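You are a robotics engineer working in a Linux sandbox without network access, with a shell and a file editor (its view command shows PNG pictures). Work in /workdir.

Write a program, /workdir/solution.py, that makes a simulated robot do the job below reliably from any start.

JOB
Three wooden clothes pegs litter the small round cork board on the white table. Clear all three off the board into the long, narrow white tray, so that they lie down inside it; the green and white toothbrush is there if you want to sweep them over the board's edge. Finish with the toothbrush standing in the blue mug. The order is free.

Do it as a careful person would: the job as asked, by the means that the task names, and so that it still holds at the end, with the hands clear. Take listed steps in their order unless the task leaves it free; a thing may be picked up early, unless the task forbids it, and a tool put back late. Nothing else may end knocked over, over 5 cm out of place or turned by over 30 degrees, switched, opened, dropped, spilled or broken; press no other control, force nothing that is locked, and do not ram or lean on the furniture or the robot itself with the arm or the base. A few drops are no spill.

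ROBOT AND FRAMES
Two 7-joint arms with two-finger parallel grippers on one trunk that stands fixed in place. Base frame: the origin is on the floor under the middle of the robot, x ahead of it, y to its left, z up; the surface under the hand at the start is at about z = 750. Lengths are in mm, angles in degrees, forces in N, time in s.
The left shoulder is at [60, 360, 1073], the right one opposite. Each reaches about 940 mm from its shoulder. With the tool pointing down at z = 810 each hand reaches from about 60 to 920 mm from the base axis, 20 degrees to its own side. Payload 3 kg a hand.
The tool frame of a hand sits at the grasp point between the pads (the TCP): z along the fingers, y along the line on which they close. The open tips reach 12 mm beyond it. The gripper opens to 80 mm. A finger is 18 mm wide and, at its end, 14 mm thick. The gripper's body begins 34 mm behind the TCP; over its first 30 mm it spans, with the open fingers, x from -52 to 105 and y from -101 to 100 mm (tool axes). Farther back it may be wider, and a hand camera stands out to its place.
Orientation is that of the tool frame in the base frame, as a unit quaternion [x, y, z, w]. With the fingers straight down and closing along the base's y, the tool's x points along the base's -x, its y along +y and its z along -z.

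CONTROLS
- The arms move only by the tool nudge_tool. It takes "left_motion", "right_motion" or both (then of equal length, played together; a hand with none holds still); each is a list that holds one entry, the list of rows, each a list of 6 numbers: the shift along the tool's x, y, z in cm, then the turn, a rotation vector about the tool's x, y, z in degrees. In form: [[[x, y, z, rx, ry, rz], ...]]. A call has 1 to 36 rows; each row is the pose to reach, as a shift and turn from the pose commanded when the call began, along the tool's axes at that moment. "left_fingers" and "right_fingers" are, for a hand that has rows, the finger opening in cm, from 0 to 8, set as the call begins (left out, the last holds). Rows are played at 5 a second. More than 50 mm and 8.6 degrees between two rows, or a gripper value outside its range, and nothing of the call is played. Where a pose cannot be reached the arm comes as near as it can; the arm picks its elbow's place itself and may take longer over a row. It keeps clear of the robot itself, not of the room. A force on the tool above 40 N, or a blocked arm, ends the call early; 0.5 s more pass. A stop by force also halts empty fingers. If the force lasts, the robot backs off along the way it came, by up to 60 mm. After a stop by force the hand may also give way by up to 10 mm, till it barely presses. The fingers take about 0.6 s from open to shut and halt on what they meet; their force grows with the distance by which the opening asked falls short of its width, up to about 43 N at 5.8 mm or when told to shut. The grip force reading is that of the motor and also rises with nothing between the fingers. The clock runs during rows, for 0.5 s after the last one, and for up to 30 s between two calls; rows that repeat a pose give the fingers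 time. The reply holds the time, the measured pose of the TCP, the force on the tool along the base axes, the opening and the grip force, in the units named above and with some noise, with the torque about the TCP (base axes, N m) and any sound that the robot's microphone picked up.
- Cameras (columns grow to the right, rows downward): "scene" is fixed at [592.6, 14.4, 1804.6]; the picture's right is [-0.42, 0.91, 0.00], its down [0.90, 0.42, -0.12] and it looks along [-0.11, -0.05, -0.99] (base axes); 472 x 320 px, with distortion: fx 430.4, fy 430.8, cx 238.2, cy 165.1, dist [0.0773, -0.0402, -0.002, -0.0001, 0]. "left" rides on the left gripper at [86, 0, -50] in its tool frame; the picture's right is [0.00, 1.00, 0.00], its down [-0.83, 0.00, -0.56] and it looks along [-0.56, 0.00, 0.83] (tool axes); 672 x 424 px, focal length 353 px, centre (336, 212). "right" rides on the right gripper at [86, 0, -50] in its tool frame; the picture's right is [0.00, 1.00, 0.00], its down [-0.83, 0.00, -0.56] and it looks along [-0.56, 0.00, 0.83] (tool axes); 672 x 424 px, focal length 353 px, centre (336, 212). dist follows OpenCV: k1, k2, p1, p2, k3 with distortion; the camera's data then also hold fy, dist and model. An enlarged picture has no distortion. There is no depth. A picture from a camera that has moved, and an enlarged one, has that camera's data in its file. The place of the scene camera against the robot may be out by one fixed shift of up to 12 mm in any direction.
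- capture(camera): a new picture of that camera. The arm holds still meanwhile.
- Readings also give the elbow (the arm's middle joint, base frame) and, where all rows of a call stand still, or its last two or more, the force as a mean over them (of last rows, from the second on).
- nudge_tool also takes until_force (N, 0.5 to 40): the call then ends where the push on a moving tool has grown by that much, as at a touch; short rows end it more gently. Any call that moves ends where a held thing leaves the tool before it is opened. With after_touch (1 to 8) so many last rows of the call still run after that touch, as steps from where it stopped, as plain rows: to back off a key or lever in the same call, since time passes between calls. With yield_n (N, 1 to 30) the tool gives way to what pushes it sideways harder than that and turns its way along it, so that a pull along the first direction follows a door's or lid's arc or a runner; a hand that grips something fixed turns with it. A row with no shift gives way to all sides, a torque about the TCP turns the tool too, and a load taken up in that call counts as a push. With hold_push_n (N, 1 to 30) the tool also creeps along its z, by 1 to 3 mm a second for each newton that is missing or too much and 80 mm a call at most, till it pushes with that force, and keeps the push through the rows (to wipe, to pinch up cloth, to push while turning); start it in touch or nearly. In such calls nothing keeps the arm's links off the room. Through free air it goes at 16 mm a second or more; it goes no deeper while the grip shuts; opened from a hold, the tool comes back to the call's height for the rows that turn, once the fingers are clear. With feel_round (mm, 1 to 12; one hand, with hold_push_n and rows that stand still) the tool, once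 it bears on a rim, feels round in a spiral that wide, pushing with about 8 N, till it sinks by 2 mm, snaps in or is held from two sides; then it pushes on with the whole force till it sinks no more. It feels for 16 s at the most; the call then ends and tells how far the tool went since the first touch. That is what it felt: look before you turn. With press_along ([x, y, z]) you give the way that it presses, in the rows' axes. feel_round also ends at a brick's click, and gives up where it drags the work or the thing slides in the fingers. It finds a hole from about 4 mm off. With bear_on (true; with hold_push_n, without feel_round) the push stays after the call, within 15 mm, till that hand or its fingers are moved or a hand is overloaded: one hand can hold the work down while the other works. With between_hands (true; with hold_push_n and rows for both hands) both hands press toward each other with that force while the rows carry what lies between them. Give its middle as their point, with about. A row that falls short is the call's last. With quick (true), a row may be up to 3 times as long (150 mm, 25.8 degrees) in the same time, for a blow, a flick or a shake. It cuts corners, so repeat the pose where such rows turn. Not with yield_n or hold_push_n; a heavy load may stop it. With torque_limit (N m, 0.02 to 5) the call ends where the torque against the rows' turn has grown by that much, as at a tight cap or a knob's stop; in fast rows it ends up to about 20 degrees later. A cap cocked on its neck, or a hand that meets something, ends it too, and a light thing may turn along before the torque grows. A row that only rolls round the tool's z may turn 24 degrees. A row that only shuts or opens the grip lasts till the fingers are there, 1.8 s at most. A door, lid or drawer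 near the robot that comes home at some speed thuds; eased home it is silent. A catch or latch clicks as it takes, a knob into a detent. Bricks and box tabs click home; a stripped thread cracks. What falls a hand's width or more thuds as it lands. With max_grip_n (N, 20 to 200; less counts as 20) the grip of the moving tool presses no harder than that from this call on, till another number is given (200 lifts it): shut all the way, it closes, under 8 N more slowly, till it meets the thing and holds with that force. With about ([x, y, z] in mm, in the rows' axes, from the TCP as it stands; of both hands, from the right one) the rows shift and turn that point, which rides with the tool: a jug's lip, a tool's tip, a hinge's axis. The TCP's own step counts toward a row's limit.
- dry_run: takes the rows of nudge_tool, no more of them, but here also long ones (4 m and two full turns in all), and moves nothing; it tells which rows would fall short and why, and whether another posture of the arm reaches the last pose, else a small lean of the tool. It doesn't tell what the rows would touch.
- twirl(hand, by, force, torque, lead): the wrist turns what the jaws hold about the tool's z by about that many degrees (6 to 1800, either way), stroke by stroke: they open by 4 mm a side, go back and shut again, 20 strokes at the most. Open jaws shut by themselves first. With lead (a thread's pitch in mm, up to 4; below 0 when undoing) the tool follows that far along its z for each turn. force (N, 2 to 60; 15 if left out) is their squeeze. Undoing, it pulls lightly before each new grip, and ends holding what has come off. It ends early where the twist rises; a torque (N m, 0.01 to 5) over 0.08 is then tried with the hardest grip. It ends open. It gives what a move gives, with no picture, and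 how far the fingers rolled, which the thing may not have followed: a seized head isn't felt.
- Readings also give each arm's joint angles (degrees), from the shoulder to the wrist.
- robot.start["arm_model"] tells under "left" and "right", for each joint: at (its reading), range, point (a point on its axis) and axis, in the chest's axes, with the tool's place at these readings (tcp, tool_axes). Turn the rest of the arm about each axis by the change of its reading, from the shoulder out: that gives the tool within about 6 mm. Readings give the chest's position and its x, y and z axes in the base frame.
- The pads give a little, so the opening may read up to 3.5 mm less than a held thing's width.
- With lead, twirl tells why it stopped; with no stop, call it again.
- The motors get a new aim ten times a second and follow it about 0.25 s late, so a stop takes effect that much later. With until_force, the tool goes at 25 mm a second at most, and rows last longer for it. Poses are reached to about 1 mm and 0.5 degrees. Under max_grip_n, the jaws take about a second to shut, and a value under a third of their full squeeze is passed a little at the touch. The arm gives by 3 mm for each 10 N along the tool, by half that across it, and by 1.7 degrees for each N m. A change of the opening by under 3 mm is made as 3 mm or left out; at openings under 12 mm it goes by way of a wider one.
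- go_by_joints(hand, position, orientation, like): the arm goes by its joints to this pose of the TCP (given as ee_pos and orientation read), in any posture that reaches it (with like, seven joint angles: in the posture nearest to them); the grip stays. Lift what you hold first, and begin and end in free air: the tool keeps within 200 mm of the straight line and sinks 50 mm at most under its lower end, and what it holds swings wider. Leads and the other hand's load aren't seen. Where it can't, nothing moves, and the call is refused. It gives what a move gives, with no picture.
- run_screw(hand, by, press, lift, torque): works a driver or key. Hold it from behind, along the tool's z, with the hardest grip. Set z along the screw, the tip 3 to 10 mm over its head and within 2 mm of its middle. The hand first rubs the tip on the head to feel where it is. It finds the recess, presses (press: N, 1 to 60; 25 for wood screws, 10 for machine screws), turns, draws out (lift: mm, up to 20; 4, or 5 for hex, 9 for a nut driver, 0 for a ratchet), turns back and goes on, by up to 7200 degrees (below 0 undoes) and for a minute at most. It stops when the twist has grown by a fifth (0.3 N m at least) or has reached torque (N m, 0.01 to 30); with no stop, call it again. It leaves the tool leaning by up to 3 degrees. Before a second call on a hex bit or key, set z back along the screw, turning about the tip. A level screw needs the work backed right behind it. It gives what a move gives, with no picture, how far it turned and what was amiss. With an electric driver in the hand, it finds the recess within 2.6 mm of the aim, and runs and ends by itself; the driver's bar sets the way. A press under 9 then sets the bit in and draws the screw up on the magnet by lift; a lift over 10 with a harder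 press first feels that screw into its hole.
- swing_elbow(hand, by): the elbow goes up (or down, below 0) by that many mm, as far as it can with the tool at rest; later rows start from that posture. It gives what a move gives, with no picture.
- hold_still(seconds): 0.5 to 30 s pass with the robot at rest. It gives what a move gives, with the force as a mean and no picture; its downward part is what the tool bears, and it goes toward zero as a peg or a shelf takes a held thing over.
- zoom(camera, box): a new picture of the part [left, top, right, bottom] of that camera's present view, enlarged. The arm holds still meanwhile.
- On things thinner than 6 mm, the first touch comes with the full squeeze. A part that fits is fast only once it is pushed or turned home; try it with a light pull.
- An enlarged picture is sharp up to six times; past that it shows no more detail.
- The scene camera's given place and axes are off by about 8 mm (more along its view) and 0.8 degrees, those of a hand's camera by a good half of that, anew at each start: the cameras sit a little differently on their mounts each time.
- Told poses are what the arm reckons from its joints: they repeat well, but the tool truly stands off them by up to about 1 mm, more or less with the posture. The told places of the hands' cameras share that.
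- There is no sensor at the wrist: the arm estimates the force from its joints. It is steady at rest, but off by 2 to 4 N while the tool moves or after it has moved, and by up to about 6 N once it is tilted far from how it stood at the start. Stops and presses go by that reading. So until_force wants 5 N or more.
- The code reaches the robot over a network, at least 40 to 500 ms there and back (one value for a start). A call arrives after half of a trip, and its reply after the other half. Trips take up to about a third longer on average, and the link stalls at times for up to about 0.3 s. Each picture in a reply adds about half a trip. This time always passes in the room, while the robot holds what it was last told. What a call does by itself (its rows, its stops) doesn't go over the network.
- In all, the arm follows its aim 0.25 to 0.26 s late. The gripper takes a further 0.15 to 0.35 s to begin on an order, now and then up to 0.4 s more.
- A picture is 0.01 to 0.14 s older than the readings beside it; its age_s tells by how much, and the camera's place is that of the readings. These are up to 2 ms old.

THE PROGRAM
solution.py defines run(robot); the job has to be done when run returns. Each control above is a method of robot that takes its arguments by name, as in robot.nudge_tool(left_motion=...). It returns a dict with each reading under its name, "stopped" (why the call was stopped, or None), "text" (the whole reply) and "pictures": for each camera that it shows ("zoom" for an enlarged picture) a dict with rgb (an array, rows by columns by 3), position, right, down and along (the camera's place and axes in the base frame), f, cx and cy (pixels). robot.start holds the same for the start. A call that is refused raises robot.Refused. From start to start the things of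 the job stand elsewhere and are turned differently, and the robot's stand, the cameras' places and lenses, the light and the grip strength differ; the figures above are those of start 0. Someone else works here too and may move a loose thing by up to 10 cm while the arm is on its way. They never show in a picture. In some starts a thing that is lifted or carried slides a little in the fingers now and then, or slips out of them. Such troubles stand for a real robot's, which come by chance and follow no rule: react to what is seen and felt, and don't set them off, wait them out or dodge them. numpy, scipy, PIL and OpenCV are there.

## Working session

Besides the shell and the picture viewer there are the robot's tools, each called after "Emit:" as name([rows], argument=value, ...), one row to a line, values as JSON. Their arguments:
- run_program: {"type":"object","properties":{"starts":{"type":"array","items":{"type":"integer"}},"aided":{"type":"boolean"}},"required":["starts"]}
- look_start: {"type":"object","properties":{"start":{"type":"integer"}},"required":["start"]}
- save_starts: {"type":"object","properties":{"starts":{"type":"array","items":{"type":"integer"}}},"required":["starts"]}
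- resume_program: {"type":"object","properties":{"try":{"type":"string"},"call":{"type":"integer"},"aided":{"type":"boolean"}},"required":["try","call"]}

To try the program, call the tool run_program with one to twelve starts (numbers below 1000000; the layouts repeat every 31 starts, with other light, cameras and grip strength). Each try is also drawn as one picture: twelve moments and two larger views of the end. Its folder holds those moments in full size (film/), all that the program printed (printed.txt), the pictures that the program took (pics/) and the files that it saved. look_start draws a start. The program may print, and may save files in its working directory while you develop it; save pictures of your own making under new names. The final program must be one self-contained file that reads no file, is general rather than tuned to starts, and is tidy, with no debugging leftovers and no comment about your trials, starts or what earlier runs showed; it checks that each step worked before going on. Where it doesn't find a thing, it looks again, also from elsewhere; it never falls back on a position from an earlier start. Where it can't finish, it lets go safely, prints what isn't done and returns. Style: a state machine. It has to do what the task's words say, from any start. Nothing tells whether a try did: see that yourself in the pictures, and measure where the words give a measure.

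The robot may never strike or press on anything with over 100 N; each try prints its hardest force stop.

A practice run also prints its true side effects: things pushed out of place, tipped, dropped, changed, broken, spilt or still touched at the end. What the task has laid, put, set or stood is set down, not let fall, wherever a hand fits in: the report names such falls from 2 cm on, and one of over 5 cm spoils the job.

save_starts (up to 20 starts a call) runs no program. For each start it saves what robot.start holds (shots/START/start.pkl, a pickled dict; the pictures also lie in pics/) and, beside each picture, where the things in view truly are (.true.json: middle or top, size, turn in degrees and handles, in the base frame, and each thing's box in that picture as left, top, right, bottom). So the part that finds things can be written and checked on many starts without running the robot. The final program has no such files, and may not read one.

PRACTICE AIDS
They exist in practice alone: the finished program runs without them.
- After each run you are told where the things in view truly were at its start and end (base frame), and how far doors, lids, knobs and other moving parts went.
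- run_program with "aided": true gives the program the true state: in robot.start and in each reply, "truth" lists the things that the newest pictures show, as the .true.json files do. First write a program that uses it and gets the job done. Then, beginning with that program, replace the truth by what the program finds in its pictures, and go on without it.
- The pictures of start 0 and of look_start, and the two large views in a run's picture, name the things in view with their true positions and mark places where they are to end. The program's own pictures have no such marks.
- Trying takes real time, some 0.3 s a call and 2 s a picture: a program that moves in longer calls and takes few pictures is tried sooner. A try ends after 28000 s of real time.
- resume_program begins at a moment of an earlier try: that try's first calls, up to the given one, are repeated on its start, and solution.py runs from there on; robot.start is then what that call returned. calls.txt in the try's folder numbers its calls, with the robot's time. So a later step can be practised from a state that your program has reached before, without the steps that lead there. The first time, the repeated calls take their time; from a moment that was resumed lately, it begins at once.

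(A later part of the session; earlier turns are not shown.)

View /tmp/m3.png

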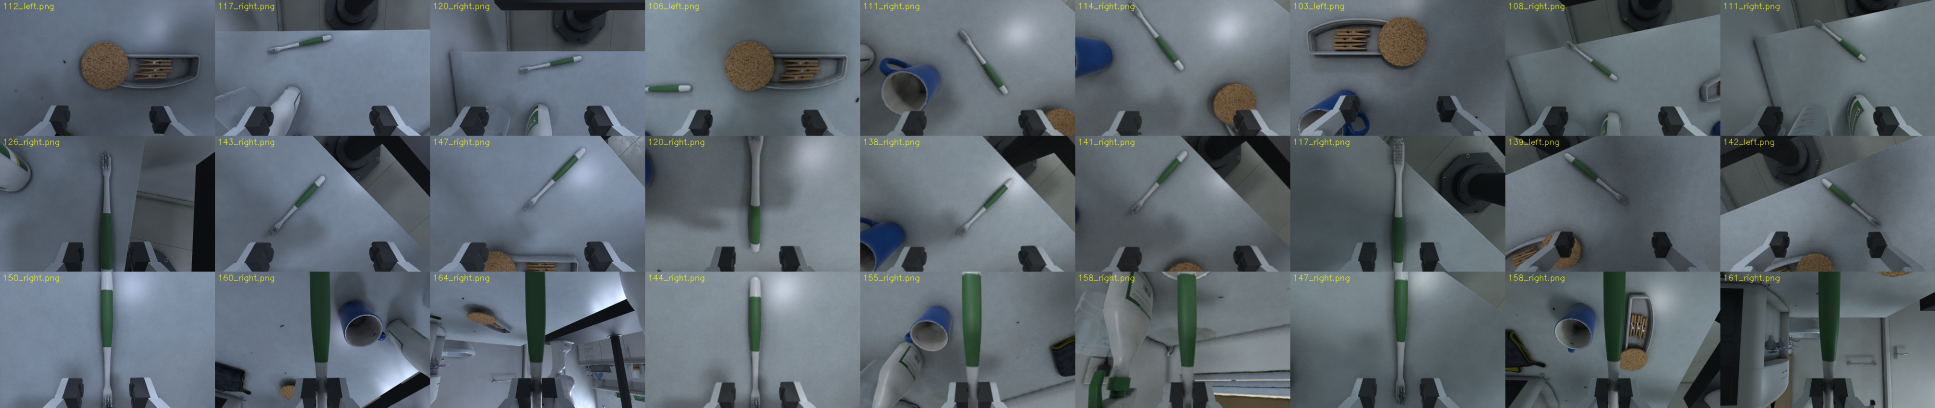

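Emit:
run_program(starts=[248,249,250,251,252,253,254,255,256,257,258,259])

```text
start 248: the program ran to its end; ended at 251 s after 161 calls; force stops 0; side effects: none; picture: runs/029_start248/film.png
truly, at the start (base frame, mm): clothes peg middle [666.0, 77.0, 784.0], turned 87.0 degrees; drip tray middle [646.0, 164.0, 761.0], turned 88.0 degrees; clothes peg middle [610.0, 79.0, 784.0], turned 87.0 degrees; clothes peg middle [638.0, 78.0, 784.0], turned 87.0 degrees; old toothbrush middle [516.0, -348.0, 758.0], turned 67.0 degrees; mug middle [581.0, -134.0, 797.0], turned -85.0 degrees; spray bottle trigger middle [636.0, -308.0, 975.0], turned to -0.0 degrees (shut 0.0, open 20.0); blue cold water paddle middle [850.0, 398.0, 950.0], turned to -0.0 degrees (shut 0.0, open 20.0); spray bottle middle [671.0, -320.0, 885.0], turned -20.0 degrees; coaster middle [632.0, 76.0, 776.0], turned 87.0 degrees; red hot water paddle middle [854.0, 501.0, 950.0], turned to -0.0 degrees (shut 0.0, open 20.0); dry dropping middle [711.0, 378.0, 752.0], turned -35.0 degrees; measuring jug middle [675.0, -475.0, 822.0], turned -90.0 degrees; dispenser plug middle [770.0, -575.0, 930.0], turned 180.0 degrees; water dispenser middle [990.0, 447.0, 942.0], turned -92.0 degrees
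truly, at the end (base frame, mm): clothes peg middle [662.0, 180.0, 758.0], turned 90.0 degrees; drip tray middle [647.0, 164.0, 761.0], turned 88.0 degrees; clothes peg middle [629.0, 188.0, 758.0], turned 89.0 degrees; clothes peg middle [646.0, 192.0, 758.0], turned 91.0 degrees; old toothbrush middle [587.0, -97.0, 838.0], turned 76.0 degrees; mug middle [581.0, -134.0, 797.0], turned -85.0 degrees; spray bottle trigger middle [636.0, -308.0, 975.0], turned to -0.0 degrees (shut 0.0, open 20.0); spray bottle middle [671.0, -320.0, 885.0], turned -20.0 degrees; measuring jug middle [675.0, -475.0, 822.0], turned -90.0 degrees; dispenser plug middle [770.0, -575.0, 930.0], turned 180.0 degrees
truly, parts that move: spray bottle trigger turns from 0 (shut) to 20 (open) degrees: -0 at the start, -0 to -0 on the way, -0 at the end; blue cold water paddle turns from 0 (shut) to 20 (open) degrees: -0 at the start, -0 to -0 on the way, -0 at the end; red hot water paddle turns from 0 (shut) to 20 (open) degrees: -0 at the start, -0 to -0 on the way, -0 at the end

start 249: the program ran to its end; ended at 231 s after 142 calls; force stops 0; side effects: none; picture: runs/029_start249/film.png
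truly, at the start (base frame, mm): clothes peg middle [532.0, 187.0, 784.0], turned -93.0 degrees; drip tray middle [552.0, 100.0, 761.0], turned -92.0 degrees; clothes peg middle [588.0, 184.0, 784.0], turned -93.0 degrees; clothes peg middle [560.0, 186.0, 784.0], turned -93.0 degrees; old toothbrush middle [435.0, -134.0, 758.0], turned -41.0 degrees; mug middle [658.0, 38.0, 797.0], turned 86.0 degrees; spray bottle middle [615.0, -218.0, 885.0], turned -20.0 degrees; measuring jug middle [620.0, -373.0, 822.0], turned -90.0 degrees; coaster middle [566.0, 188.0, 776.0], turned -93.0 degrees; blue cold water paddle middle [850.0, 348.0, 950.0], turned to -0.0 degrees (shut 0.0, open 20.0)
truly, at the end (base frame, mm): clothes peg middle [542.0, 82.0, 758.0], turned -91.0 degrees; drip tray middle [552.0, 100.0, 761.0], turned -92.0 degrees; clothes peg middle [571.0, 73.0, 758.0], turned -92.0 degrees; clothes peg middle [555.0, 62.0, 758.0], turned -90.0 degrees; old toothbrush middle [655.0, 0.0, 837.0], turned -91.0 degrees; mug middle [658.0, 38.0, 797.0], turned 86.0 degrees; spray bottle trigger middle [580.0, -206.0, 975.0], turned to -0.0 degrees (shut 0.0, open 20.0); spray bottle middle [615.0, -218.0, 885.0], turned -20.0 degrees; measuring jug middle [620.0, -373.0, 822.0], turned -90.0 degrees; blue cold water paddle middle [850.0, 348.0, 950.0], turned to -0.0 degrees (shut 0.0, open 20.0); coaster middle [567.0, 188.0, 776.0], turned -93.0 degrees
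truly, parts that move: blue cold water paddle turns from 0 (shut) to 20 (open) degrees: -0 at the start, -0 to -0 on the way, -0 at the end; red hot water paddle turns from 0 (shut) to 20 (open) degrees: -0 at the start, -0 to -0 on the way, -0 at the end; spray bottle trigger turns from 0 (shut) to 20 (open) degrees: -0 at the start, -0 to -0 on the way, -0 at the end

start 250: the program ran to its end; ended at 266 s after 142 calls; force stops 0; side effects: none; picture: runs/029_start250/film.png
truly, at the start (base frame, mm): clothes peg middle [407.0, 186.0, 784.0], turned -91.0 degrees; drip tray middle [430.0, 100.0, 761.0], turned -90.0 degrees; clothes peg middle [463.0, 186.0, 784.0], turned -91.0 degrees; clothes peg middle [435.0, 186.0, 784.0], turned -91.0 degrees; old toothbrush middle [399.0, -161.0, 758.0], turned -93.0 degrees; mug middle [577.0, -143.0, 797.0], turned 139.0 degrees; spray bottle trigger middle [461.0, -308.0, 975.0], turned to -0.0 degrees (shut 0.0, open 20.0); blue cold water paddle middle [850.0, 398.0, 950.0], turned to -0.0 degrees (shut 0.0, open 20.0); spray bottle middle [496.0, -320.0, 885.0], turned -20.0 degrees; coaster middle [441.0, 188.0, 776.0], turned -91.0 degrees; red hot water paddle middle [854.0, 500.0, 950.0], turned to -0.0 degrees (shut 0.0, open 20.0); dispenser plug middle [770.0, -575.0, 930.0], turned 180.0 degrees; measuring jug middle [501.0, -475.0, 822.0], turned -90.0 degrees
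truly, at the end (base frame, mm): clothes peg middle [419.0, 66.0, 758.0], turned -82.0 degrees; drip tray middle [430.0, 99.0, 761.0], turned -90.0 degrees; clothes peg middle [450.0, 73.0, 758.0], turned -91.0 degrees; clothes peg middle [435.0, 70.0, 758.0], turned -89.0 degrees; old toothbrush middle [575.0, -142.0, 838.0], turned 135.0 degrees; mug middle [578.0, -143.0, 797.0], turned 139.0 degrees; spray bottle trigger middle [461.0, -308.0, 975.0], turned to -0.0 degrees (shut 0.0, open 20.0); spray bottle middle [496.0, -320.0, 885.0], turned -20.0 degrees; measuring jug middle [501.0, -475.0, 822.0], turned -90.0 degrees; coaster middle [441.0, 188.0, 776.0], turned -91.0 degrees; blue cold water paddle middle [850.0, 398.0, 950.0], turned to -0.0 degrees (shut 0.0, open 20.0); dispenser plug middle [770.0, -575.0, 930.0], turned 180.0 degrees
truly, parts that move: spray bottle trigger turns from 0 (shut) to 20 (open) degrees: -0 at the start, -0 to -0 on the way, -0 at the end; blue cold water paddle turns from 0 (shut) to 20 (open) degrees: -0 at the start, -0 to -0 on the way, -0 at the end; red hot water paddle turns from 0 (shut) to 20 (open) degrees: -0 at the start, -0 to -0 on the way, -0 at the end

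start 251: the program ran to its end; ended at 203 s after 122 calls; force stops 0; side effects: none; picture: runs/029_start251/film.png
truly, at the start (base frame, mm): clothes peg middle [682.0, 270.0, 784.0], turned -148.0 degrees; drip tray middle [621.0, 204.0, 761.0], turned -147.0 degrees; clothes peg middle [711.0, 223.0, 784.0], turned -148.0 degrees; clothes peg middle [696.0, 246.0, 784.0], turned -148.0 degrees; old toothbrush middle [457.0, -43.0, 758.0], turned 31.0 degrees; mug middle [698.0, -19.0, 797.0], turned -5.0 degrees; spray bottle trigger middle [630.0, -155.0, 975.0], turned to -0.0 degrees (shut 0.0, open 20.0); spray bottle middle [665.0, -167.0, 885.0], turned -20.0 degrees; measuring jug middle [670.0, -322.0, 822.0], turned -90.0 degrees; blue cold water paddle middle [900.0, 398.0, 950.0], turned to -0.0 degrees (shut 0.0, open 20.0); red hot water paddle middle [904.0, 500.0, 950.0], turned to -0.0 degrees (shut 0.0, open 20.0); coaster middle [702.0, 243.0, 776.0], turned -148.0 degrees
truly, at the end (base frame, mm): clothes peg middle [603.0, 208.0, 758.0], turned -145.0 degrees; drip tray middle [622.0, 205.0, 761.0], turned -147.0 degrees; clothes peg middle [614.0, 177.0, 758.0], turned -147.0 degrees; clothes peg middle [602.0, 188.0, 758.0], turned -147.0 degrees; old toothbrush middle [700.0, -21.0, 838.0], turned -14.0 degrees; mug middle [698.0, -19.0, 797.0], turned -5.0 degrees; spray bottle trigger middle [630.0, -155.0, 975.0], turned to -0.0 degrees (shut 0.0, open 20.0); measuring jug middle [670.0, -322.0, 822.0], turned -90.0 degrees; spray bottle middle [665.0, -167.0, 885.0], turned -20.0 degrees
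truly, parts that move: spray bottle trigger turns from 0 (shut) to 20 (open) degrees: -0 at the start, -0 to -0 on the way, -0 at the end; blue cold water paddle turns from 0 (shut) to 20 (open) degrees: -0 at the start, -0 to -0 on the way, -0 at the end; red hot water paddle turns from 0 (shut) to 20 (open) degrees: -0 at the start, -0 to -0 on the way, -0 at the end

start 252: the program ran to its end; ended at 288 s after 171 calls; force stops 0; side effects: none; picture: runs/029_start252/film.png
truly, at the start (base frame, mm): clothes peg middle [562.0, -49.0, 784.0], turned 27.0 degrees; drip tray middle [628.0, 12.0, 761.0], turned 28.0 degrees; clothes peg middle [536.0, 0.0, 784.0], turned 27.0 degrees; clothes peg middle [549.0, -24.0, 784.0], turned 27.0 degrees; old toothbrush middle [472.0, -400.0, 758.0], turned 45.0 degrees; mug middle [599.0, -208.0, 797.0], turned -25.0 degrees; spray bottle trigger middle [610.0, -408.0, 975.0], turned to -0.0 degrees (shut 0.0, open 20.0); spray bottle middle [645.0, -420.0, 885.0], turned -20.0 degrees; measuring jug middle [649.0, -575.0, 822.0], turned -90.0 degrees; coaster middle [544.0, -20.0, 776.0], turned 27.0 degrees; dispenser plug middle [770.0, -675.0, 930.0], turned 180.0 degrees
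truly, at the end (base frame, mm): clothes peg middle [647.0, 7.0, 758.0], turned 29.0 degrees; drip tray middle [629.0, 12.0, 761.0], turned 28.0 degrees; clothes peg middle [639.0, 38.0, 758.0], turned 28.0 degrees; clothes peg middle [650.0, 27.0, 758.0], turned 31.0 degrees; old toothbrush middle [587.0, -180.0, 838.0], turned 72.0 degrees; mug middle [599.0, -208.0, 797.0], turned -25.0 degrees; spray bottle trigger middle [610.0, -408.0, 975.0], turned to -0.0 degrees (shut 0.0, open 20.0); spray bottle middle [645.0, -420.0, 885.0], turned -20.0 degrees; blue cold water paddle middle [850.0, 298.0, 950.0], turned to -0.0 degrees (shut 0.0, open 20.0); red hot water paddle middle [854.0, 400.0, 950.0], turned to -0.0 degrees (shut 0.0, open 20.0)
truly, parts that move: spray bottle trigger turns from 0 (shut) to 20 (open) degrees: -0 at the start, -0 to -0 on the way, -0 at the end; red hot water paddle turns from 0 (shut) to 20 (open) degrees: -0 at the start, -0 to -0 on the way, -0 at the end; blue cold water paddle turns from 0 (shut) to 20 (open) degrees: -0 at the start, -0 to -0 on the way, -0 at the end

start 253: the program ran to its end; ended at 204 s after 122 calls; force stops 0; side effects: none; picture: runs/029_start253/film.png
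truly, at the start (base frame, mm): clothes peg middle [655.0, 87.0, 784.0], turned 173.0 degrees; drip tray middle [566.0, 73.0, 761.0], turned 174.0 degrees; clothes peg middle [648.0, 31.0, 784.0], turned 173.0 degrees; clothes peg middle [651.0, 59.0, 784.0], turned 173.0 degrees; old toothbrush middle [332.0, -184.0, 758.0], turned -101.0 degrees; mug middle [673.0, -164.0, 797.0], turned 125.0 degrees; spray bottle trigger middle [482.0, -358.0, 975.0], turned to -0.0 degrees (shut 0.0, open 20.0); spray bottle middle [517.0, -370.0, 885.0], turned -20.0 degrees; measuring jug middle [521.0, -525.0, 822.0], turned -90.0 degrees; blue cold water paddle middle [850.0, 348.0, 950.0], turned to -0.0 degrees (shut 0.0, open 20.0); coaster middle [653.0, 53.0, 776.0], turned 173.0 degrees
truly, at the end (base frame, mm): clothes peg middle [544.0, 86.0, 758.0], turned 174.0 degrees; drip tray middle [564.0, 74.0, 761.0], turned 175.0 degrees; clothes peg middle [536.0, 57.0, 758.0], turned 175.0 degrees; clothes peg middle [541.0, 71.0, 758.0], turned 173.0 degrees; old toothbrush middle [685.0, -199.0, 838.0], turned -86.0 degrees; mug middle [673.0, -164.0, 797.0], turned 125.0 degrees; spray bottle trigger middle [482.0, -358.0, 975.0], turned to -0.0 degrees (shut 0.0, open 20.0); spray bottle middle [517.0, -370.0, 885.0], turned -20.0 degrees; measuring jug middle [521.0, -525.0, 822.0], turned -90.0 degrees
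truly, parts that move: spray bottle trigger turns from 0 (shut) to 20 (open) degrees: -0 at the start, -0 to -0 on the way, -0 at the end; blue cold water paddle turns from 0 (shut) to 20 (open) degrees: -0 at the start, -0 to -0 on the way, -0 at the end; red hot water paddle turns from 0 (shut) to 20 (open) degrees: -0 at the start, -0 to -0 on the way, -0 at the end

start 254: the program ran to its end; ended at 269 s after 144 calls; force stops 0; side effects: none; picture: runs/029_start254/film.png
truly, at the start (base frame, mm): clothes peg middle [688.0, 285.0, 784.0], turned -115.0 degrees; drip tray middle [674.0, 196.0, 761.0], turned -114.0 degrees; clothes peg middle [739.0, 261.0, 784.0], turned -115.0 degrees; clothes peg middle [714.0, 273.0, 784.0], turned -115.0 degrees; old toothbrush middle [475.0, -294.0, 758.0], turned -118.0 degrees; mug middle [602.0, -63.0, 797.0], turned -105.0 degrees; spray bottle trigger middle [580.0, -277.0, 975.0], turned to -0.0 degrees (shut 0.0, open 20.0); spray bottle middle [615.0, -289.0, 885.0], turned -20.0 degrees; blue cold water paddle middle [850.0, 398.0, 950.0], turned to -0.0 degrees (shut 0.0, open 20.0); coaster middle [720.0, 273.0, 776.0], turned -115.0 degrees
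truly, at the end (base frame, mm): clothes peg middle [651.0, 172.0, 758.0], turned -110.0 degrees; drip tray middle [673.0, 196.0, 761.0], turned -114.0 degrees; clothes peg middle [682.0, 168.0, 758.0], turned -114.0 degrees; clothes peg middle [667.0, 170.0, 758.0], turned -112.0 degrees; old toothbrush middle [604.0, -26.0, 837.0], turned 101.0 degrees; mug middle [602.0, -63.0, 797.0], turned -105.0 degrees; spray bottle trigger middle [580.0, -277.0, 975.0], turned to -0.0 degrees (shut 0.0, open 20.0); spray bottle middle [615.0, -289.0, 885.0], turned -20.0 degrees; measuring jug middle [620.0, -445.0, 822.0], turned -90.0 degrees; blue cold water paddle middle [850.0, 398.0, 950.0], turned to -0.0 degrees (shut 0.0, open 20.0); dispenser plug middle [770.0, -575.0, 930.0], turned 180.0 degrees
truly, parts that move: spray bottle trigger turns from 0 (shut) to 20 (open) degrees: -0 at the start, -0 to -0 on the way, -0 at the end; blue cold water paddle turns from 0 (shut) to 20 (open) degrees: -0 at the start, -0 to -0 on the way, -0 at the end; red hot water paddle turns from 0 (shut) to 20 (open) degrees: -0 at the start, -0 to -0 on the way, -0 at the end

start 255: the program ran to its end; ended at 229 s after 127 calls; force stops 0; side effects: none; picture: runs/029_start255/film.png
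truly, at the start (base frame, mm): clothes peg middle [729.0, 42.0, 784.0], turned 119.0 degrees; drip tray middle [666.0, 106.0, 761.0], turned 120.0 degrees; clothes peg middle [680.0, 15.0, 784.0], turned 119.0 degrees; clothes peg middle [705.0, 28.0, 784.0], turned 119.0 degrees; old toothbrush middle [470.0, -299.0, 758.0], turned 132.0 degrees; mug middle [699.0, -219.0, 797.0], turned -80.0 degrees; spray bottle trigger middle [660.0, -358.0, 975.0], turned to -0.0 degrees (shut 0.0, open 20.0); spray bottle middle [695.0, -370.0, 885.0], turned -20.0 degrees; measuring jug middle [700.0, -525.0, 822.0], turned -90.0 degrees; blue cold water paddle middle [850.0, 348.0, 950.0], turned to -0.0 degrees (shut 0.0, open 20.0); dispenser plug middle [770.0, -625.0, 930.0], turned 180.0 degrees; coaster middle [701.0, 23.0, 776.0], turned 119.0 degrees; red hot water paddle middle [854.0, 450.0, 950.0], turned to -0.0 degrees (shut 0.0, open 20.0)
truly, at the end (base frame, mm): clothes peg middle [670.0, 128.0, 758.0], turned 122.0 degrees; drip tray middle [666.0, 107.0, 761.0], turned 120.0 degrees; clothes peg middle [639.0, 115.0, 758.0], turned 120.0 degrees; clothes peg middle [654.0, 123.0, 758.0], turned 120.0 degrees; old toothbrush middle [713.0, -211.0, 837.0], turned -29.0 degrees; mug middle [699.0, -219.0, 797.0], turned -80.0 degrees; spray bottle trigger middle [660.0, -358.0, 975.0], turned to -0.0 degrees (shut 0.0, open 20.0); spray bottle middle [695.0, -370.0, 885.0], turned -20.0 degrees
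truly, parts that move: spray bottle trigger turns from 0 (shut) to 20 (open) degrees: -0 at the start, -0 to -0 on the way, -0 at the end; blue cold water paddle turns from 0 (shut) to 20 (open) degrees: -0 at the start, -0 to -0 on the way, -0 at the end; red hot water paddle turns from 0 (shut) to 20 (open) degrees: -0 at the start, -0 to -0 on the way, -0 at the end

start 256: the program ran to its end; ended at 194 s after 121 calls; force stops 0; side effects: none; picture: runs/029_start256/film.png
truly, at the start (base frame, mm): clothes peg middle [626.0, 44.0, 784.0], turned 94.0 degrees; drip tray middle [596.0, 128.0, 761.0], turned 95.0 degrees; clothes peg middle [570.0, 40.0, 784.0], turned 94.0 degrees; clothes peg middle [598.0, 42.0, 784.0], turned 94.0 degrees; old toothbrush middle [309.0, -191.0, 758.0], turned 88.0 degrees; mug middle [667.0, -103.0, 797.0], turned 44.0 degrees; spray bottle trigger middle [580.0, -264.0, 975.0], turned to -0.0 degrees (shut 0.0, open 20.0); spray bottle middle [615.0, -276.0, 885.0], turned -20.0 degrees; measuring jug middle [620.0, -432.0, 822.0], turned -90.0 degrees; blue cold water paddle middle [850.0, 348.0, 950.0], turned to -0.0 degrees (shut 0.0, open 20.0); red hot water paddle middle [854.0, 450.0, 950.0], turned to -0.0 degrees (shut 0.0, open 20.0); coaster middle [593.0, 39.0, 776.0], turned 94.0 degrees; dispenser plug middle [770.0, -625.0, 930.0], turned 180.0 degrees
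truly, at the end (base frame, mm): clothes peg middle [611.0, 146.0, 758.0], turned 99.0 degrees; drip tray middle [597.0, 127.0, 761.0], turned 95.0 degrees; clothes peg middle [578.0, 150.0, 758.0], turned 95.0 degrees; clothes peg middle [595.0, 152.0, 758.0], turned 98.0 degrees; old toothbrush middle [671.0, -126.0, 838.0], turned -28.0 degrees; mug middle [667.0, -103.0, 797.0], turned 44.0 degrees; spray bottle trigger middle [580.0, -264.0, 975.0], turned to -0.0 degrees (shut 0.0, open 20.0); spray bottle middle [615.0, -276.0, 885.0], turned -20.0 degrees; measuring jug middle [620.0, -432.0, 822.0], turned -90.0 degrees
truly, parts that move: spray bottle trigger turns from 0 (shut) to 20 (open) degrees: -0 at the start, -0 to -0 on the way, -0 at the end; blue cold water paddle turns from 0 (shut) to 20 (open) degrees: -0 at the start, -0 to -0 on the way, -0 at the end; red hot water paddle turns from 0 (shut) to 20 (open) degrees: -0 at the start, -0 to -0 on the way, -0 at the end

start 257: the program ran to its end; ended at 209 s after 120 calls; force stops 0; side effects: none; picture: runs/029_start257/film.png
truly, at the start (base frame, mm): clothes peg middle [587.0, 103.0, 784.0], turned -130.0 degrees; drip tray middle [550.0, 22.0, 761.0], turned -129.0 degrees; clothes peg middle [630.0, 68.0, 784.0], turned -130.0 degrees; clothes peg middle [608.0, 85.0, 784.0], turned -130.0 degrees; old toothbrush middle [374.0, -208.0, 758.0], turned 172.0 degrees; mug middle [629.0, -198.0, 797.0], turned 115.0 degrees; coaster middle [614.0, 83.0, 776.0], turned -130.0 degrees; blue cold water paddle middle [850.0, 298.0, 950.0], turned to -0.0 degrees (shut 0.0, open 20.0); spray bottle middle [487.0, -420.0, 885.0], turned -20.0 degrees; dry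 dropping middle [711.0, 278.0, 752.0], turned -35.0 degrees; red hot water paddle middle [854.0, 400.0, 950.0], turned to -0.0 degrees (shut 0.0, open 20.0)
truly, at the end (base frame, mm): clothes peg middle [531.0, 18.0, 758.0], turned -129.0 degrees; drip tray middle [549.0, 21.0, 761.0], turned -129.0 degrees; clothes peg middle [551.0, -9.0, 758.0], turned -128.0 degrees; clothes peg middle [537.0, 3.0, 758.0], turned -129.0 degrees; old toothbrush middle [641.0, -195.0, 838.0], turned 76.0 degrees; mug middle [629.0, -198.0, 797.0], turned 115.0 degrees; spray bottle trigger middle [452.0, -408.0, 975.0], turned to -0.0 degrees (shut 0.0, open 20.0); spray bottle middle [487.0, -420.0, 885.0], turned -20.0 degrees; measuring jug middle [492.0, -575.0, 822.0], turned -90.0 degrees; blue cold water paddle middle [850.0, 298.0, 950.0], turned to -0.0 degrees (shut 0.0, open 20.0); red hot water paddle middle [854.0, 400.0, 950.0], turned to -0.0 degrees (shut 0.0, open 20.0)
truly, parts that move: blue cold water paddle turns from 0 (shut) to 20 (open) degrees: -0 at the start, -0 to -0 on the way, -0 at the end; red hot water paddle turns from 0 (shut) to 20 (open) degrees: -0 at the start, -0 to -0 on the way, -0 at the end; spray bottle trigger turns from 0 (shut) to 20 (open) degrees: -0 at the start, -0 to -0 on the way, -0 at the end

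start 258: the program ran to its end; ended at 228 s after 120 calls; force stops 0; side effects: none; picture: runs/029_start258/film.png
truly, at the start (base frame, mm): clothes peg middle [682.0, 180.0, 784.0], turned -177.0 degrees; drip tray middle [597.0, 151.0, 761.0], turned -176.0 degrees; clothes peg middle [685.0, 124.0, 784.0], turned -177.0 degrees; clothes peg middle [683.0, 152.0, 784.0], turned -177.0 degrees; old toothbrush middle [321.0, -69.0, 758.0], turned 86.0 degrees; mug middle [594.0, -135.0, 797.0], turned 165.0 degrees; spray bottle trigger middle [538.0, -358.0, 975.0], turned to -0.0 degrees (shut 0.0, open 20.0); blue cold water paddle middle [850.0, 348.0, 950.0], turned to -0.0 degrees (shut 0.0, open 20.0); spray bottle middle [573.0, -370.0, 885.0], turned -20.0 degrees; red hot water paddle middle [854.0, 450.0, 950.0], turned to -0.0 degrees (shut 0.0, open 20.0); coaster middle [686.0, 146.0, 776.0], turned -177.0 degrees
truly, at the end (base frame, mm): clothes peg middle [582.0, 163.0, 758.0], turned -176.0 degrees; drip tray middle [596.0, 152.0, 761.0], turned -176.0 degrees; clothes peg middle [576.0, 131.0, 758.0], turned -175.0 degrees; clothes peg middle [575.0, 147.0, 758.0], turned -176.0 degrees; old toothbrush middle [614.0, -120.0, 838.0], turned 77.0 degrees; mug middle [594.0, -135.0, 797.0], turned 165.0 degrees; spray bottle trigger middle [538.0, -358.0, 975.0], turned to -0.0 degrees (shut 0.0, open 20.0); spray bottle middle [573.0, -370.0, 885.0], turned -20.0 degrees; measuring jug middle [577.0, -525.0, 822.0], turned -90.0 degrees; blue cold water paddle middle [850.0, 348.0, 950.0], turned to -0.0 degrees (shut 0.0, open 20.0)
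truly, parts that move: spray bottle trigger turns from 0 (shut) to 20 (open) degrees: -0 at the start, -0 to -0 on the way, -0 at the end; blue cold water paddle turns from 0 (shut) to 20 (open) degrees: -0 at the start, -0 to -0 on the way, -0 at the end; red hot water paddle turns from 0 (shut) to 20 (open) degrees: -0 at the start, -0 to -0 on the way, -0 at the end

start 259: the program ran to its end; ended at 223 s after 142 calls; force stops 0; side effects: none; picture: runs/029_start259/film.png
truly, at the start (base frame, mm): clothes peg middle [614.0, 109.0, 784.0], turned -115.0 degrees; drip tray middle [598.0, 20.0, 761.0], turned -114.0 degrees; clothes peg middle [665.0, 85.0, 784.0], turned -115.0 degrees; clothes peg middle [639.0, 97.0, 784.0], turned -115.0 degrees; old toothbrush middle [507.0, -347.0, 758.0], turned 64.0 degrees; mug middle [657.0, -207.0, 797.0], turned -112.0 degrees; spray bottle trigger middle [630.0, -350.0, 975.0], turned to -0.0 degrees (shut 0.0, open 20.0); spray bottle middle [665.0, -362.0, 885.0], turned -20.0 degrees; blue cold water paddle middle [900.0, 298.0, 950.0], turned to -0.0 degrees (shut 0.0, open 20.0); measuring jug middle [670.0, -517.0, 822.0], turned -90.0 degrees; red hot water paddle middle [904.0, 400.0, 950.0], turned to -0.0 degrees (shut 0.0, open 20.0); coaster middle [646.0, 96.0, 776.0], turned -115.0 degrees
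truly, at the end (base frame, mm): clothes peg middle [580.0, 12.0, 758.0], turned -113.0 degrees; drip tray middle [598.0, 20.0, 761.0], turned -114.0 degrees; clothes peg middle [605.0, -9.0, 758.0], turned -114.0 degrees; clothes peg middle [586.0, -13.0, 758.0], turned -112.0 degrees; old toothbrush middle [681.0, -201.0, 838.0], turned -31.0 degrees; mug middle [657.0, -207.0, 797.0], turned -112.0 degrees; spray bottle trigger middle [630.0, -350.0, 975.0], turned to -0.0 degrees (shut 0.0, open 20.0); spray bottle middle [665.0, -362.0, 885.0], turned -20.0 degrees; measuring jug middle [670.0, -517.0, 822.0], turned -90.0 degrees
truly, parts that move: spray bottle trigger turns from 0 (shut) to 20 (open) degrees: -0 at the start, -0 to -0 on the way, -0 at the end; blue cold water paddle turns from 0 (shut) to 20 (open) degrees: -0 at the start, -0 to -0 on the way, -0 at the end; red hot water paddle turns from 0 (shut) to 20 (open) degrees: -0 at the start, -0 to -0 on the way, -0 at the end
```

```bash
cd /workdir && cat runs/029_start*/printed.txt | head; for d in runs/029_start*; do echo $d $(wc -l < $d/calls.txt) $(grep -c capture $d/calls.txt); done
cat > /tmp/mont2.py <<'E'
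import sys, cv2, numpy as np, glob
out=sys.argv[1]; rows=[]
for s in sys.argv[2:]:
    fs=sorted(glob.glob(f'runs/029_start{s}/pics/*.png'))[18:]
    ims=[]
    for f in fs:
        im=cv2.imread(f); im=cv2.resize(im,(268,170),interpolation=cv2.INTER_AREA); cv2.putText(im,s+' '+f.split('/')[-1][:-4],(3,14),0,0.45,(0,255,255),1); ims.append(im)
    while len(ims)%6: ims.append(np.zeros_like(ims[0]))
    rows+=[np.hstack(ims[i:i+6]) for i in range(0,len(ims),6)]
cv2.imwrite(out,np.vstack(rows))
E
python3 /tmp/mont2.py /tmp/ma.png 248 252; python3 /tmp/mont2.py /tmp/mb.png 249 250;  python3 /tmp/mont2.py /tmp/mc.png 254 259
```

```text
runs/029_start248 161 31
runs/029_start249 142 28
runs/029_start250 142 28
runs/029_start251 122 25
runs/029_start252 171 35
runs/029_start253 122 25
runs/029_start254 144 30
runs/029_start255 127 25
runs/029_start256 121 25
runs/029_start257 120 25
runs/029_start258 120 25
runs/029_start259 142 28
```

View /tmp/ma.png

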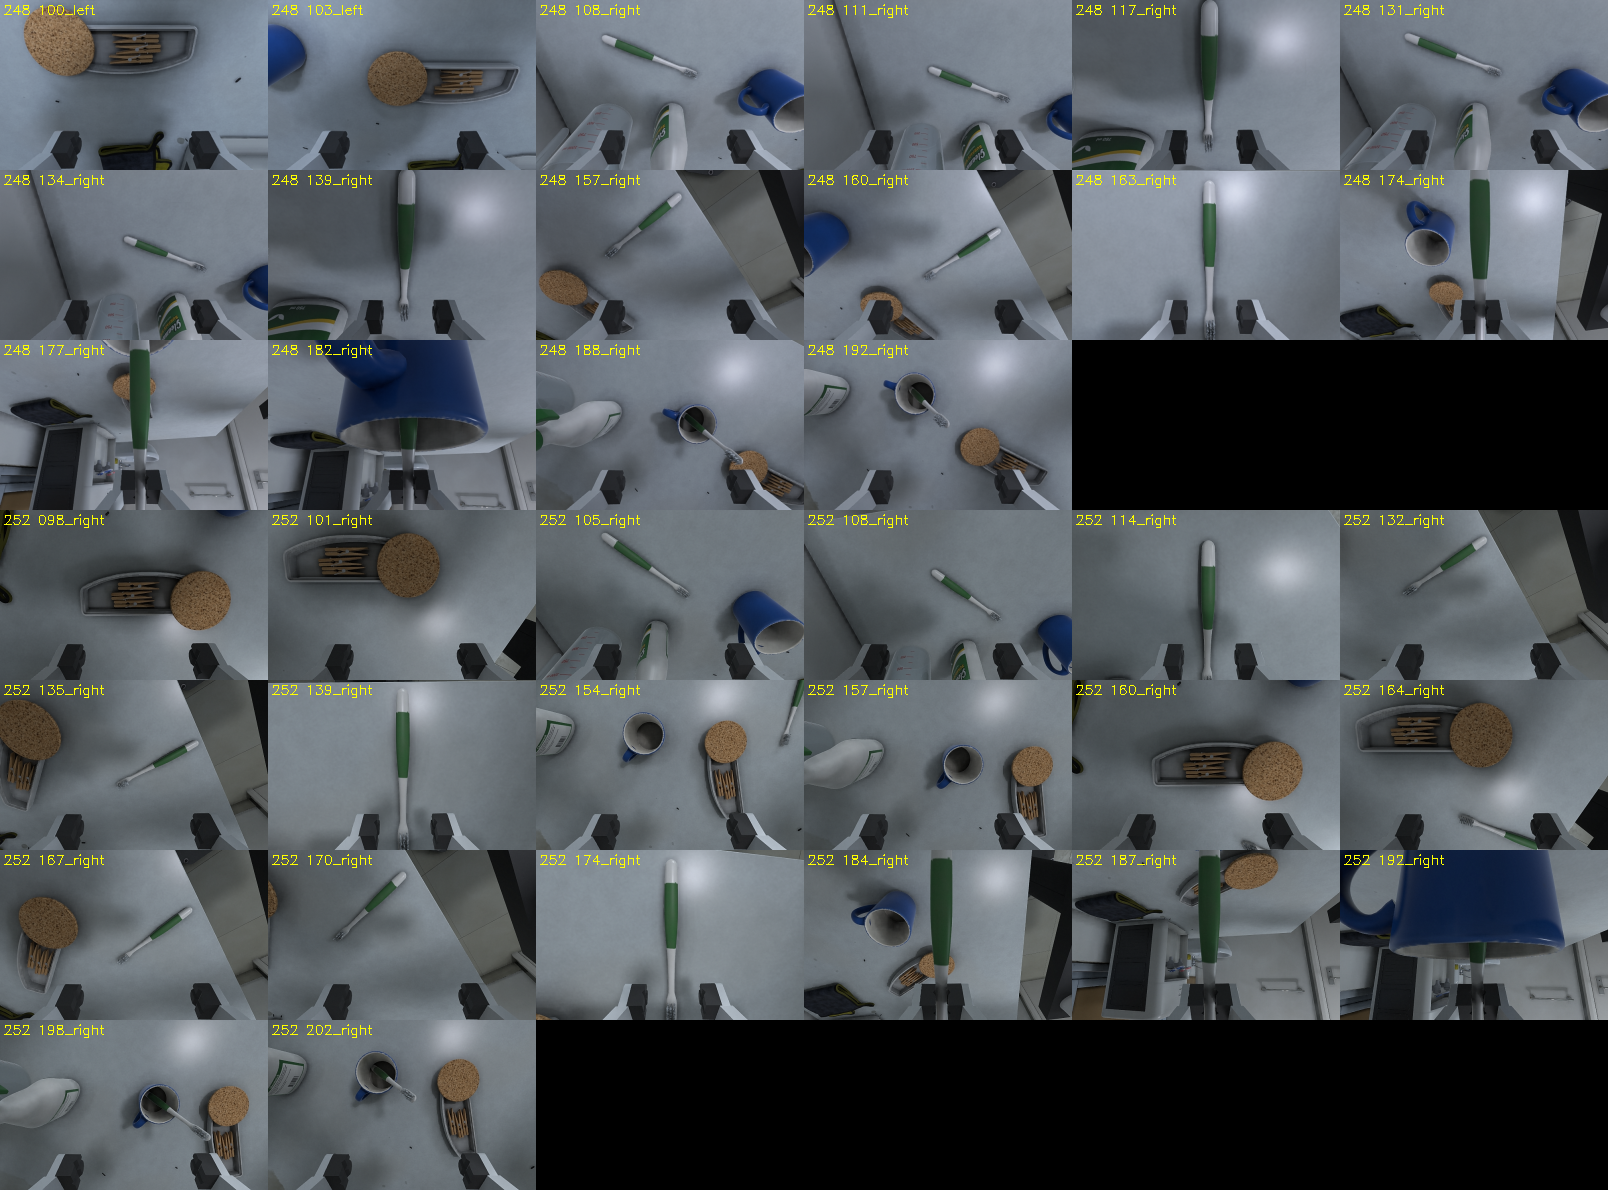

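View /tmp/mb.png

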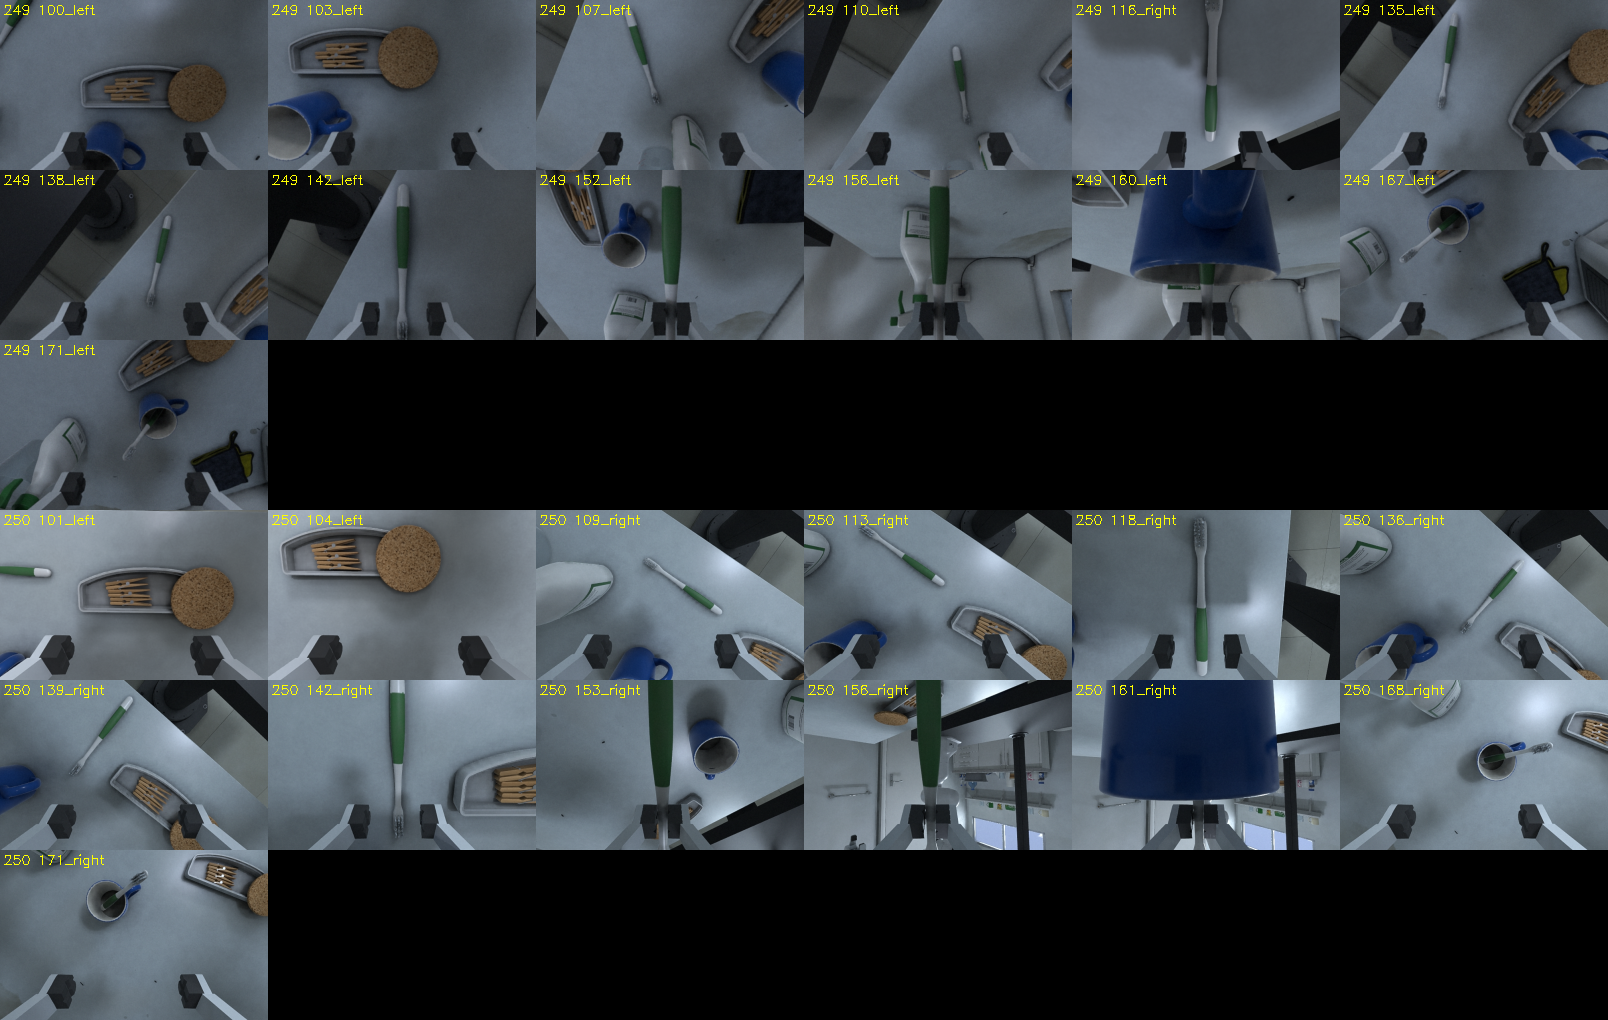

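View /tmp/mc.png

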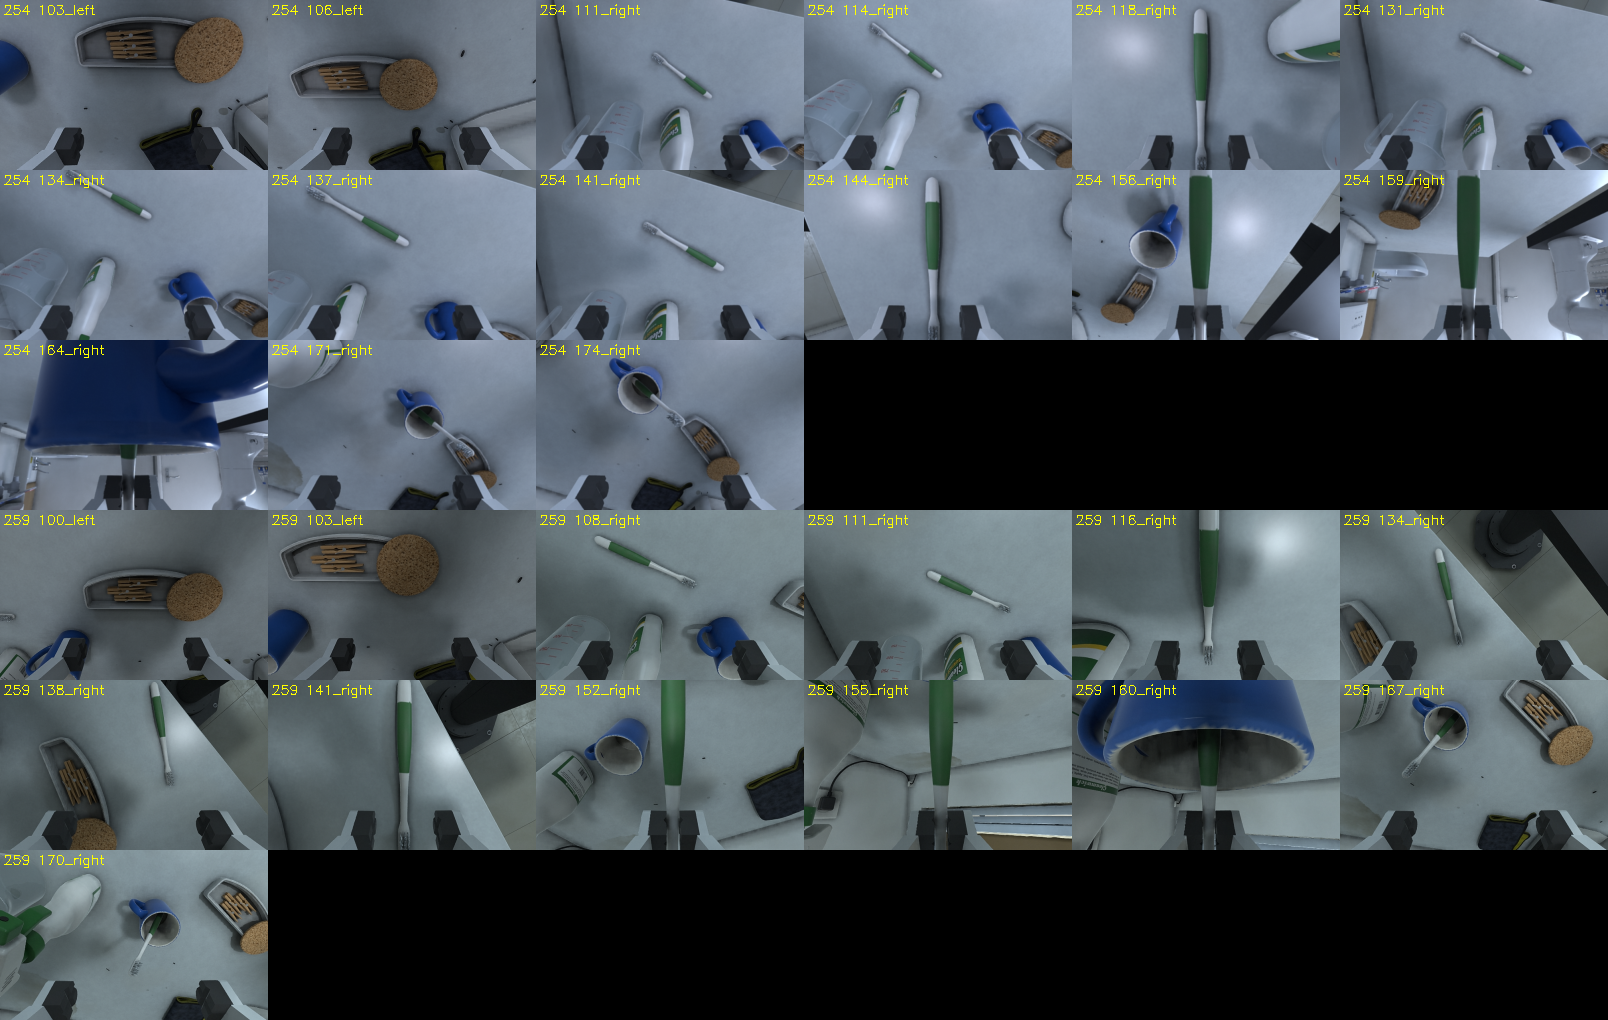

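```bash
cd /workdir && for s in 248 254 252; do echo == $s; awk '{ if ($4=="capture") c++; print $0, (($4=="capture")? "#"c : "") }' runs/029_start$s/calls.txt | awk -v s=$s '/#20$/{f=1} (s==252 && /#24$/)||(s!=252 && /#21$/){print; exit} f' | tr '\n' ';'; echo; done; ls runs/029_start254/film; grep -n "open(\|pickle\|truth\|imwrite\|import " solution.py; md5sum solution.py runs/029_start248/solution.py runs/028_start241/solution.py
```

```text
== 248
95 136.5 s capture #20;96 137.3 s nudge_tool ;97 140.1 s nudge_tool ;98 143.2 s nudge_tool ;99 143.9 s nudge_tool ;100 145.5 s nudge_tool ;101 147.0 s nudge_tool ;102 147.8 s nudge_tool ;103 149.4 s nudge_tool ;104 151.7 s nudge_tool ;105 155.8 s nudge_tool ;106 156.8 s hold_still ;107 156.9 s capture #21;
== 254
94 165.0 s capture #20;95 166.3 s nudge_tool ;96 169.3 s nudge_tool ;97 172.3 s nudge_tool ;98 173.3 s nudge_tool ;99 175.2 s nudge_tool ;100 176.2 s nudge_tool ;101 178.3 s nudge_tool ;102 180.9 s nudge_tool ;103 188.1 s nudge_tool ;104 189.4 s hold_still ;105 189.7 s capture #21;
== 252
93 149.6 s capture #20;94 150.5 s nudge_tool ;95 153.3 s nudge_tool ;96 156.0 s nudge_tool ;97 156.8 s nudge_tool ;98 158.4 s nudge_tool ;99 160.0 s nudge_tool ;100 169.1 s nudge_tool ;101 171.0 s nudge_tool ;102 173.6 s nudge_tool ;103 174.3 s nudge_tool ;104 175.9 s nudge_tool ;105 178.3 s nudge_tool ;106 182.3 s nudge_tool ;107 183.4 s hold_still ;108 183.5 s capture #21;109 184.7 s nudge_tool ;110 185.8 s hold_still ;111 185.9 s capture #22;112 189.8 s nudge_tool ;113 190.9 s hold_still ;114 191.0 s capture #23;115 191.9 s nudge_tool ;116 194.7 s nudge_tool ;117 197.6 s nudge_tool ;118 198.4 s nudge_tool ;119 200.0 s nudge_tool ;120 201.6 s nudge_tool ;121 203.3 s nudge_tool ;122 204.1 s nudge_tool ;123 205.7 s nudge_tool ;124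 208.1 s nudge_tool ;125 210.6 s nudge_tool ;126 211.7 s hold_still ;127 211.8 s capture #24;
00_0s.png
01_18s.png
02_36s.png
03_56s.png
04_73s.png
05_92s.png
06_102s.png
07_121s.png
08_147s.png
09_188s.png
10_229s.png
11_269s.png
7:from collections import Counter, namedtuple
8:from copy import copy
9:from enum import Enum, auto
10:from itertools import product
12:import cv2
13:import numpy as np
14:from scipy import ndimage
15:from scipy.optimize import minimize
16:from scipy.spatial.transform import Rotation
eb3cb0885cc1ae4f41a3ed9d6079f70e  solution.py
eb3cb0885cc1ae4f41a3ed9d6079f70e  runs/029_start248/solution.py
eb3cb0885cc1ae4f41a3ed9d6079f70e  runs/028_start241/solution.py
```

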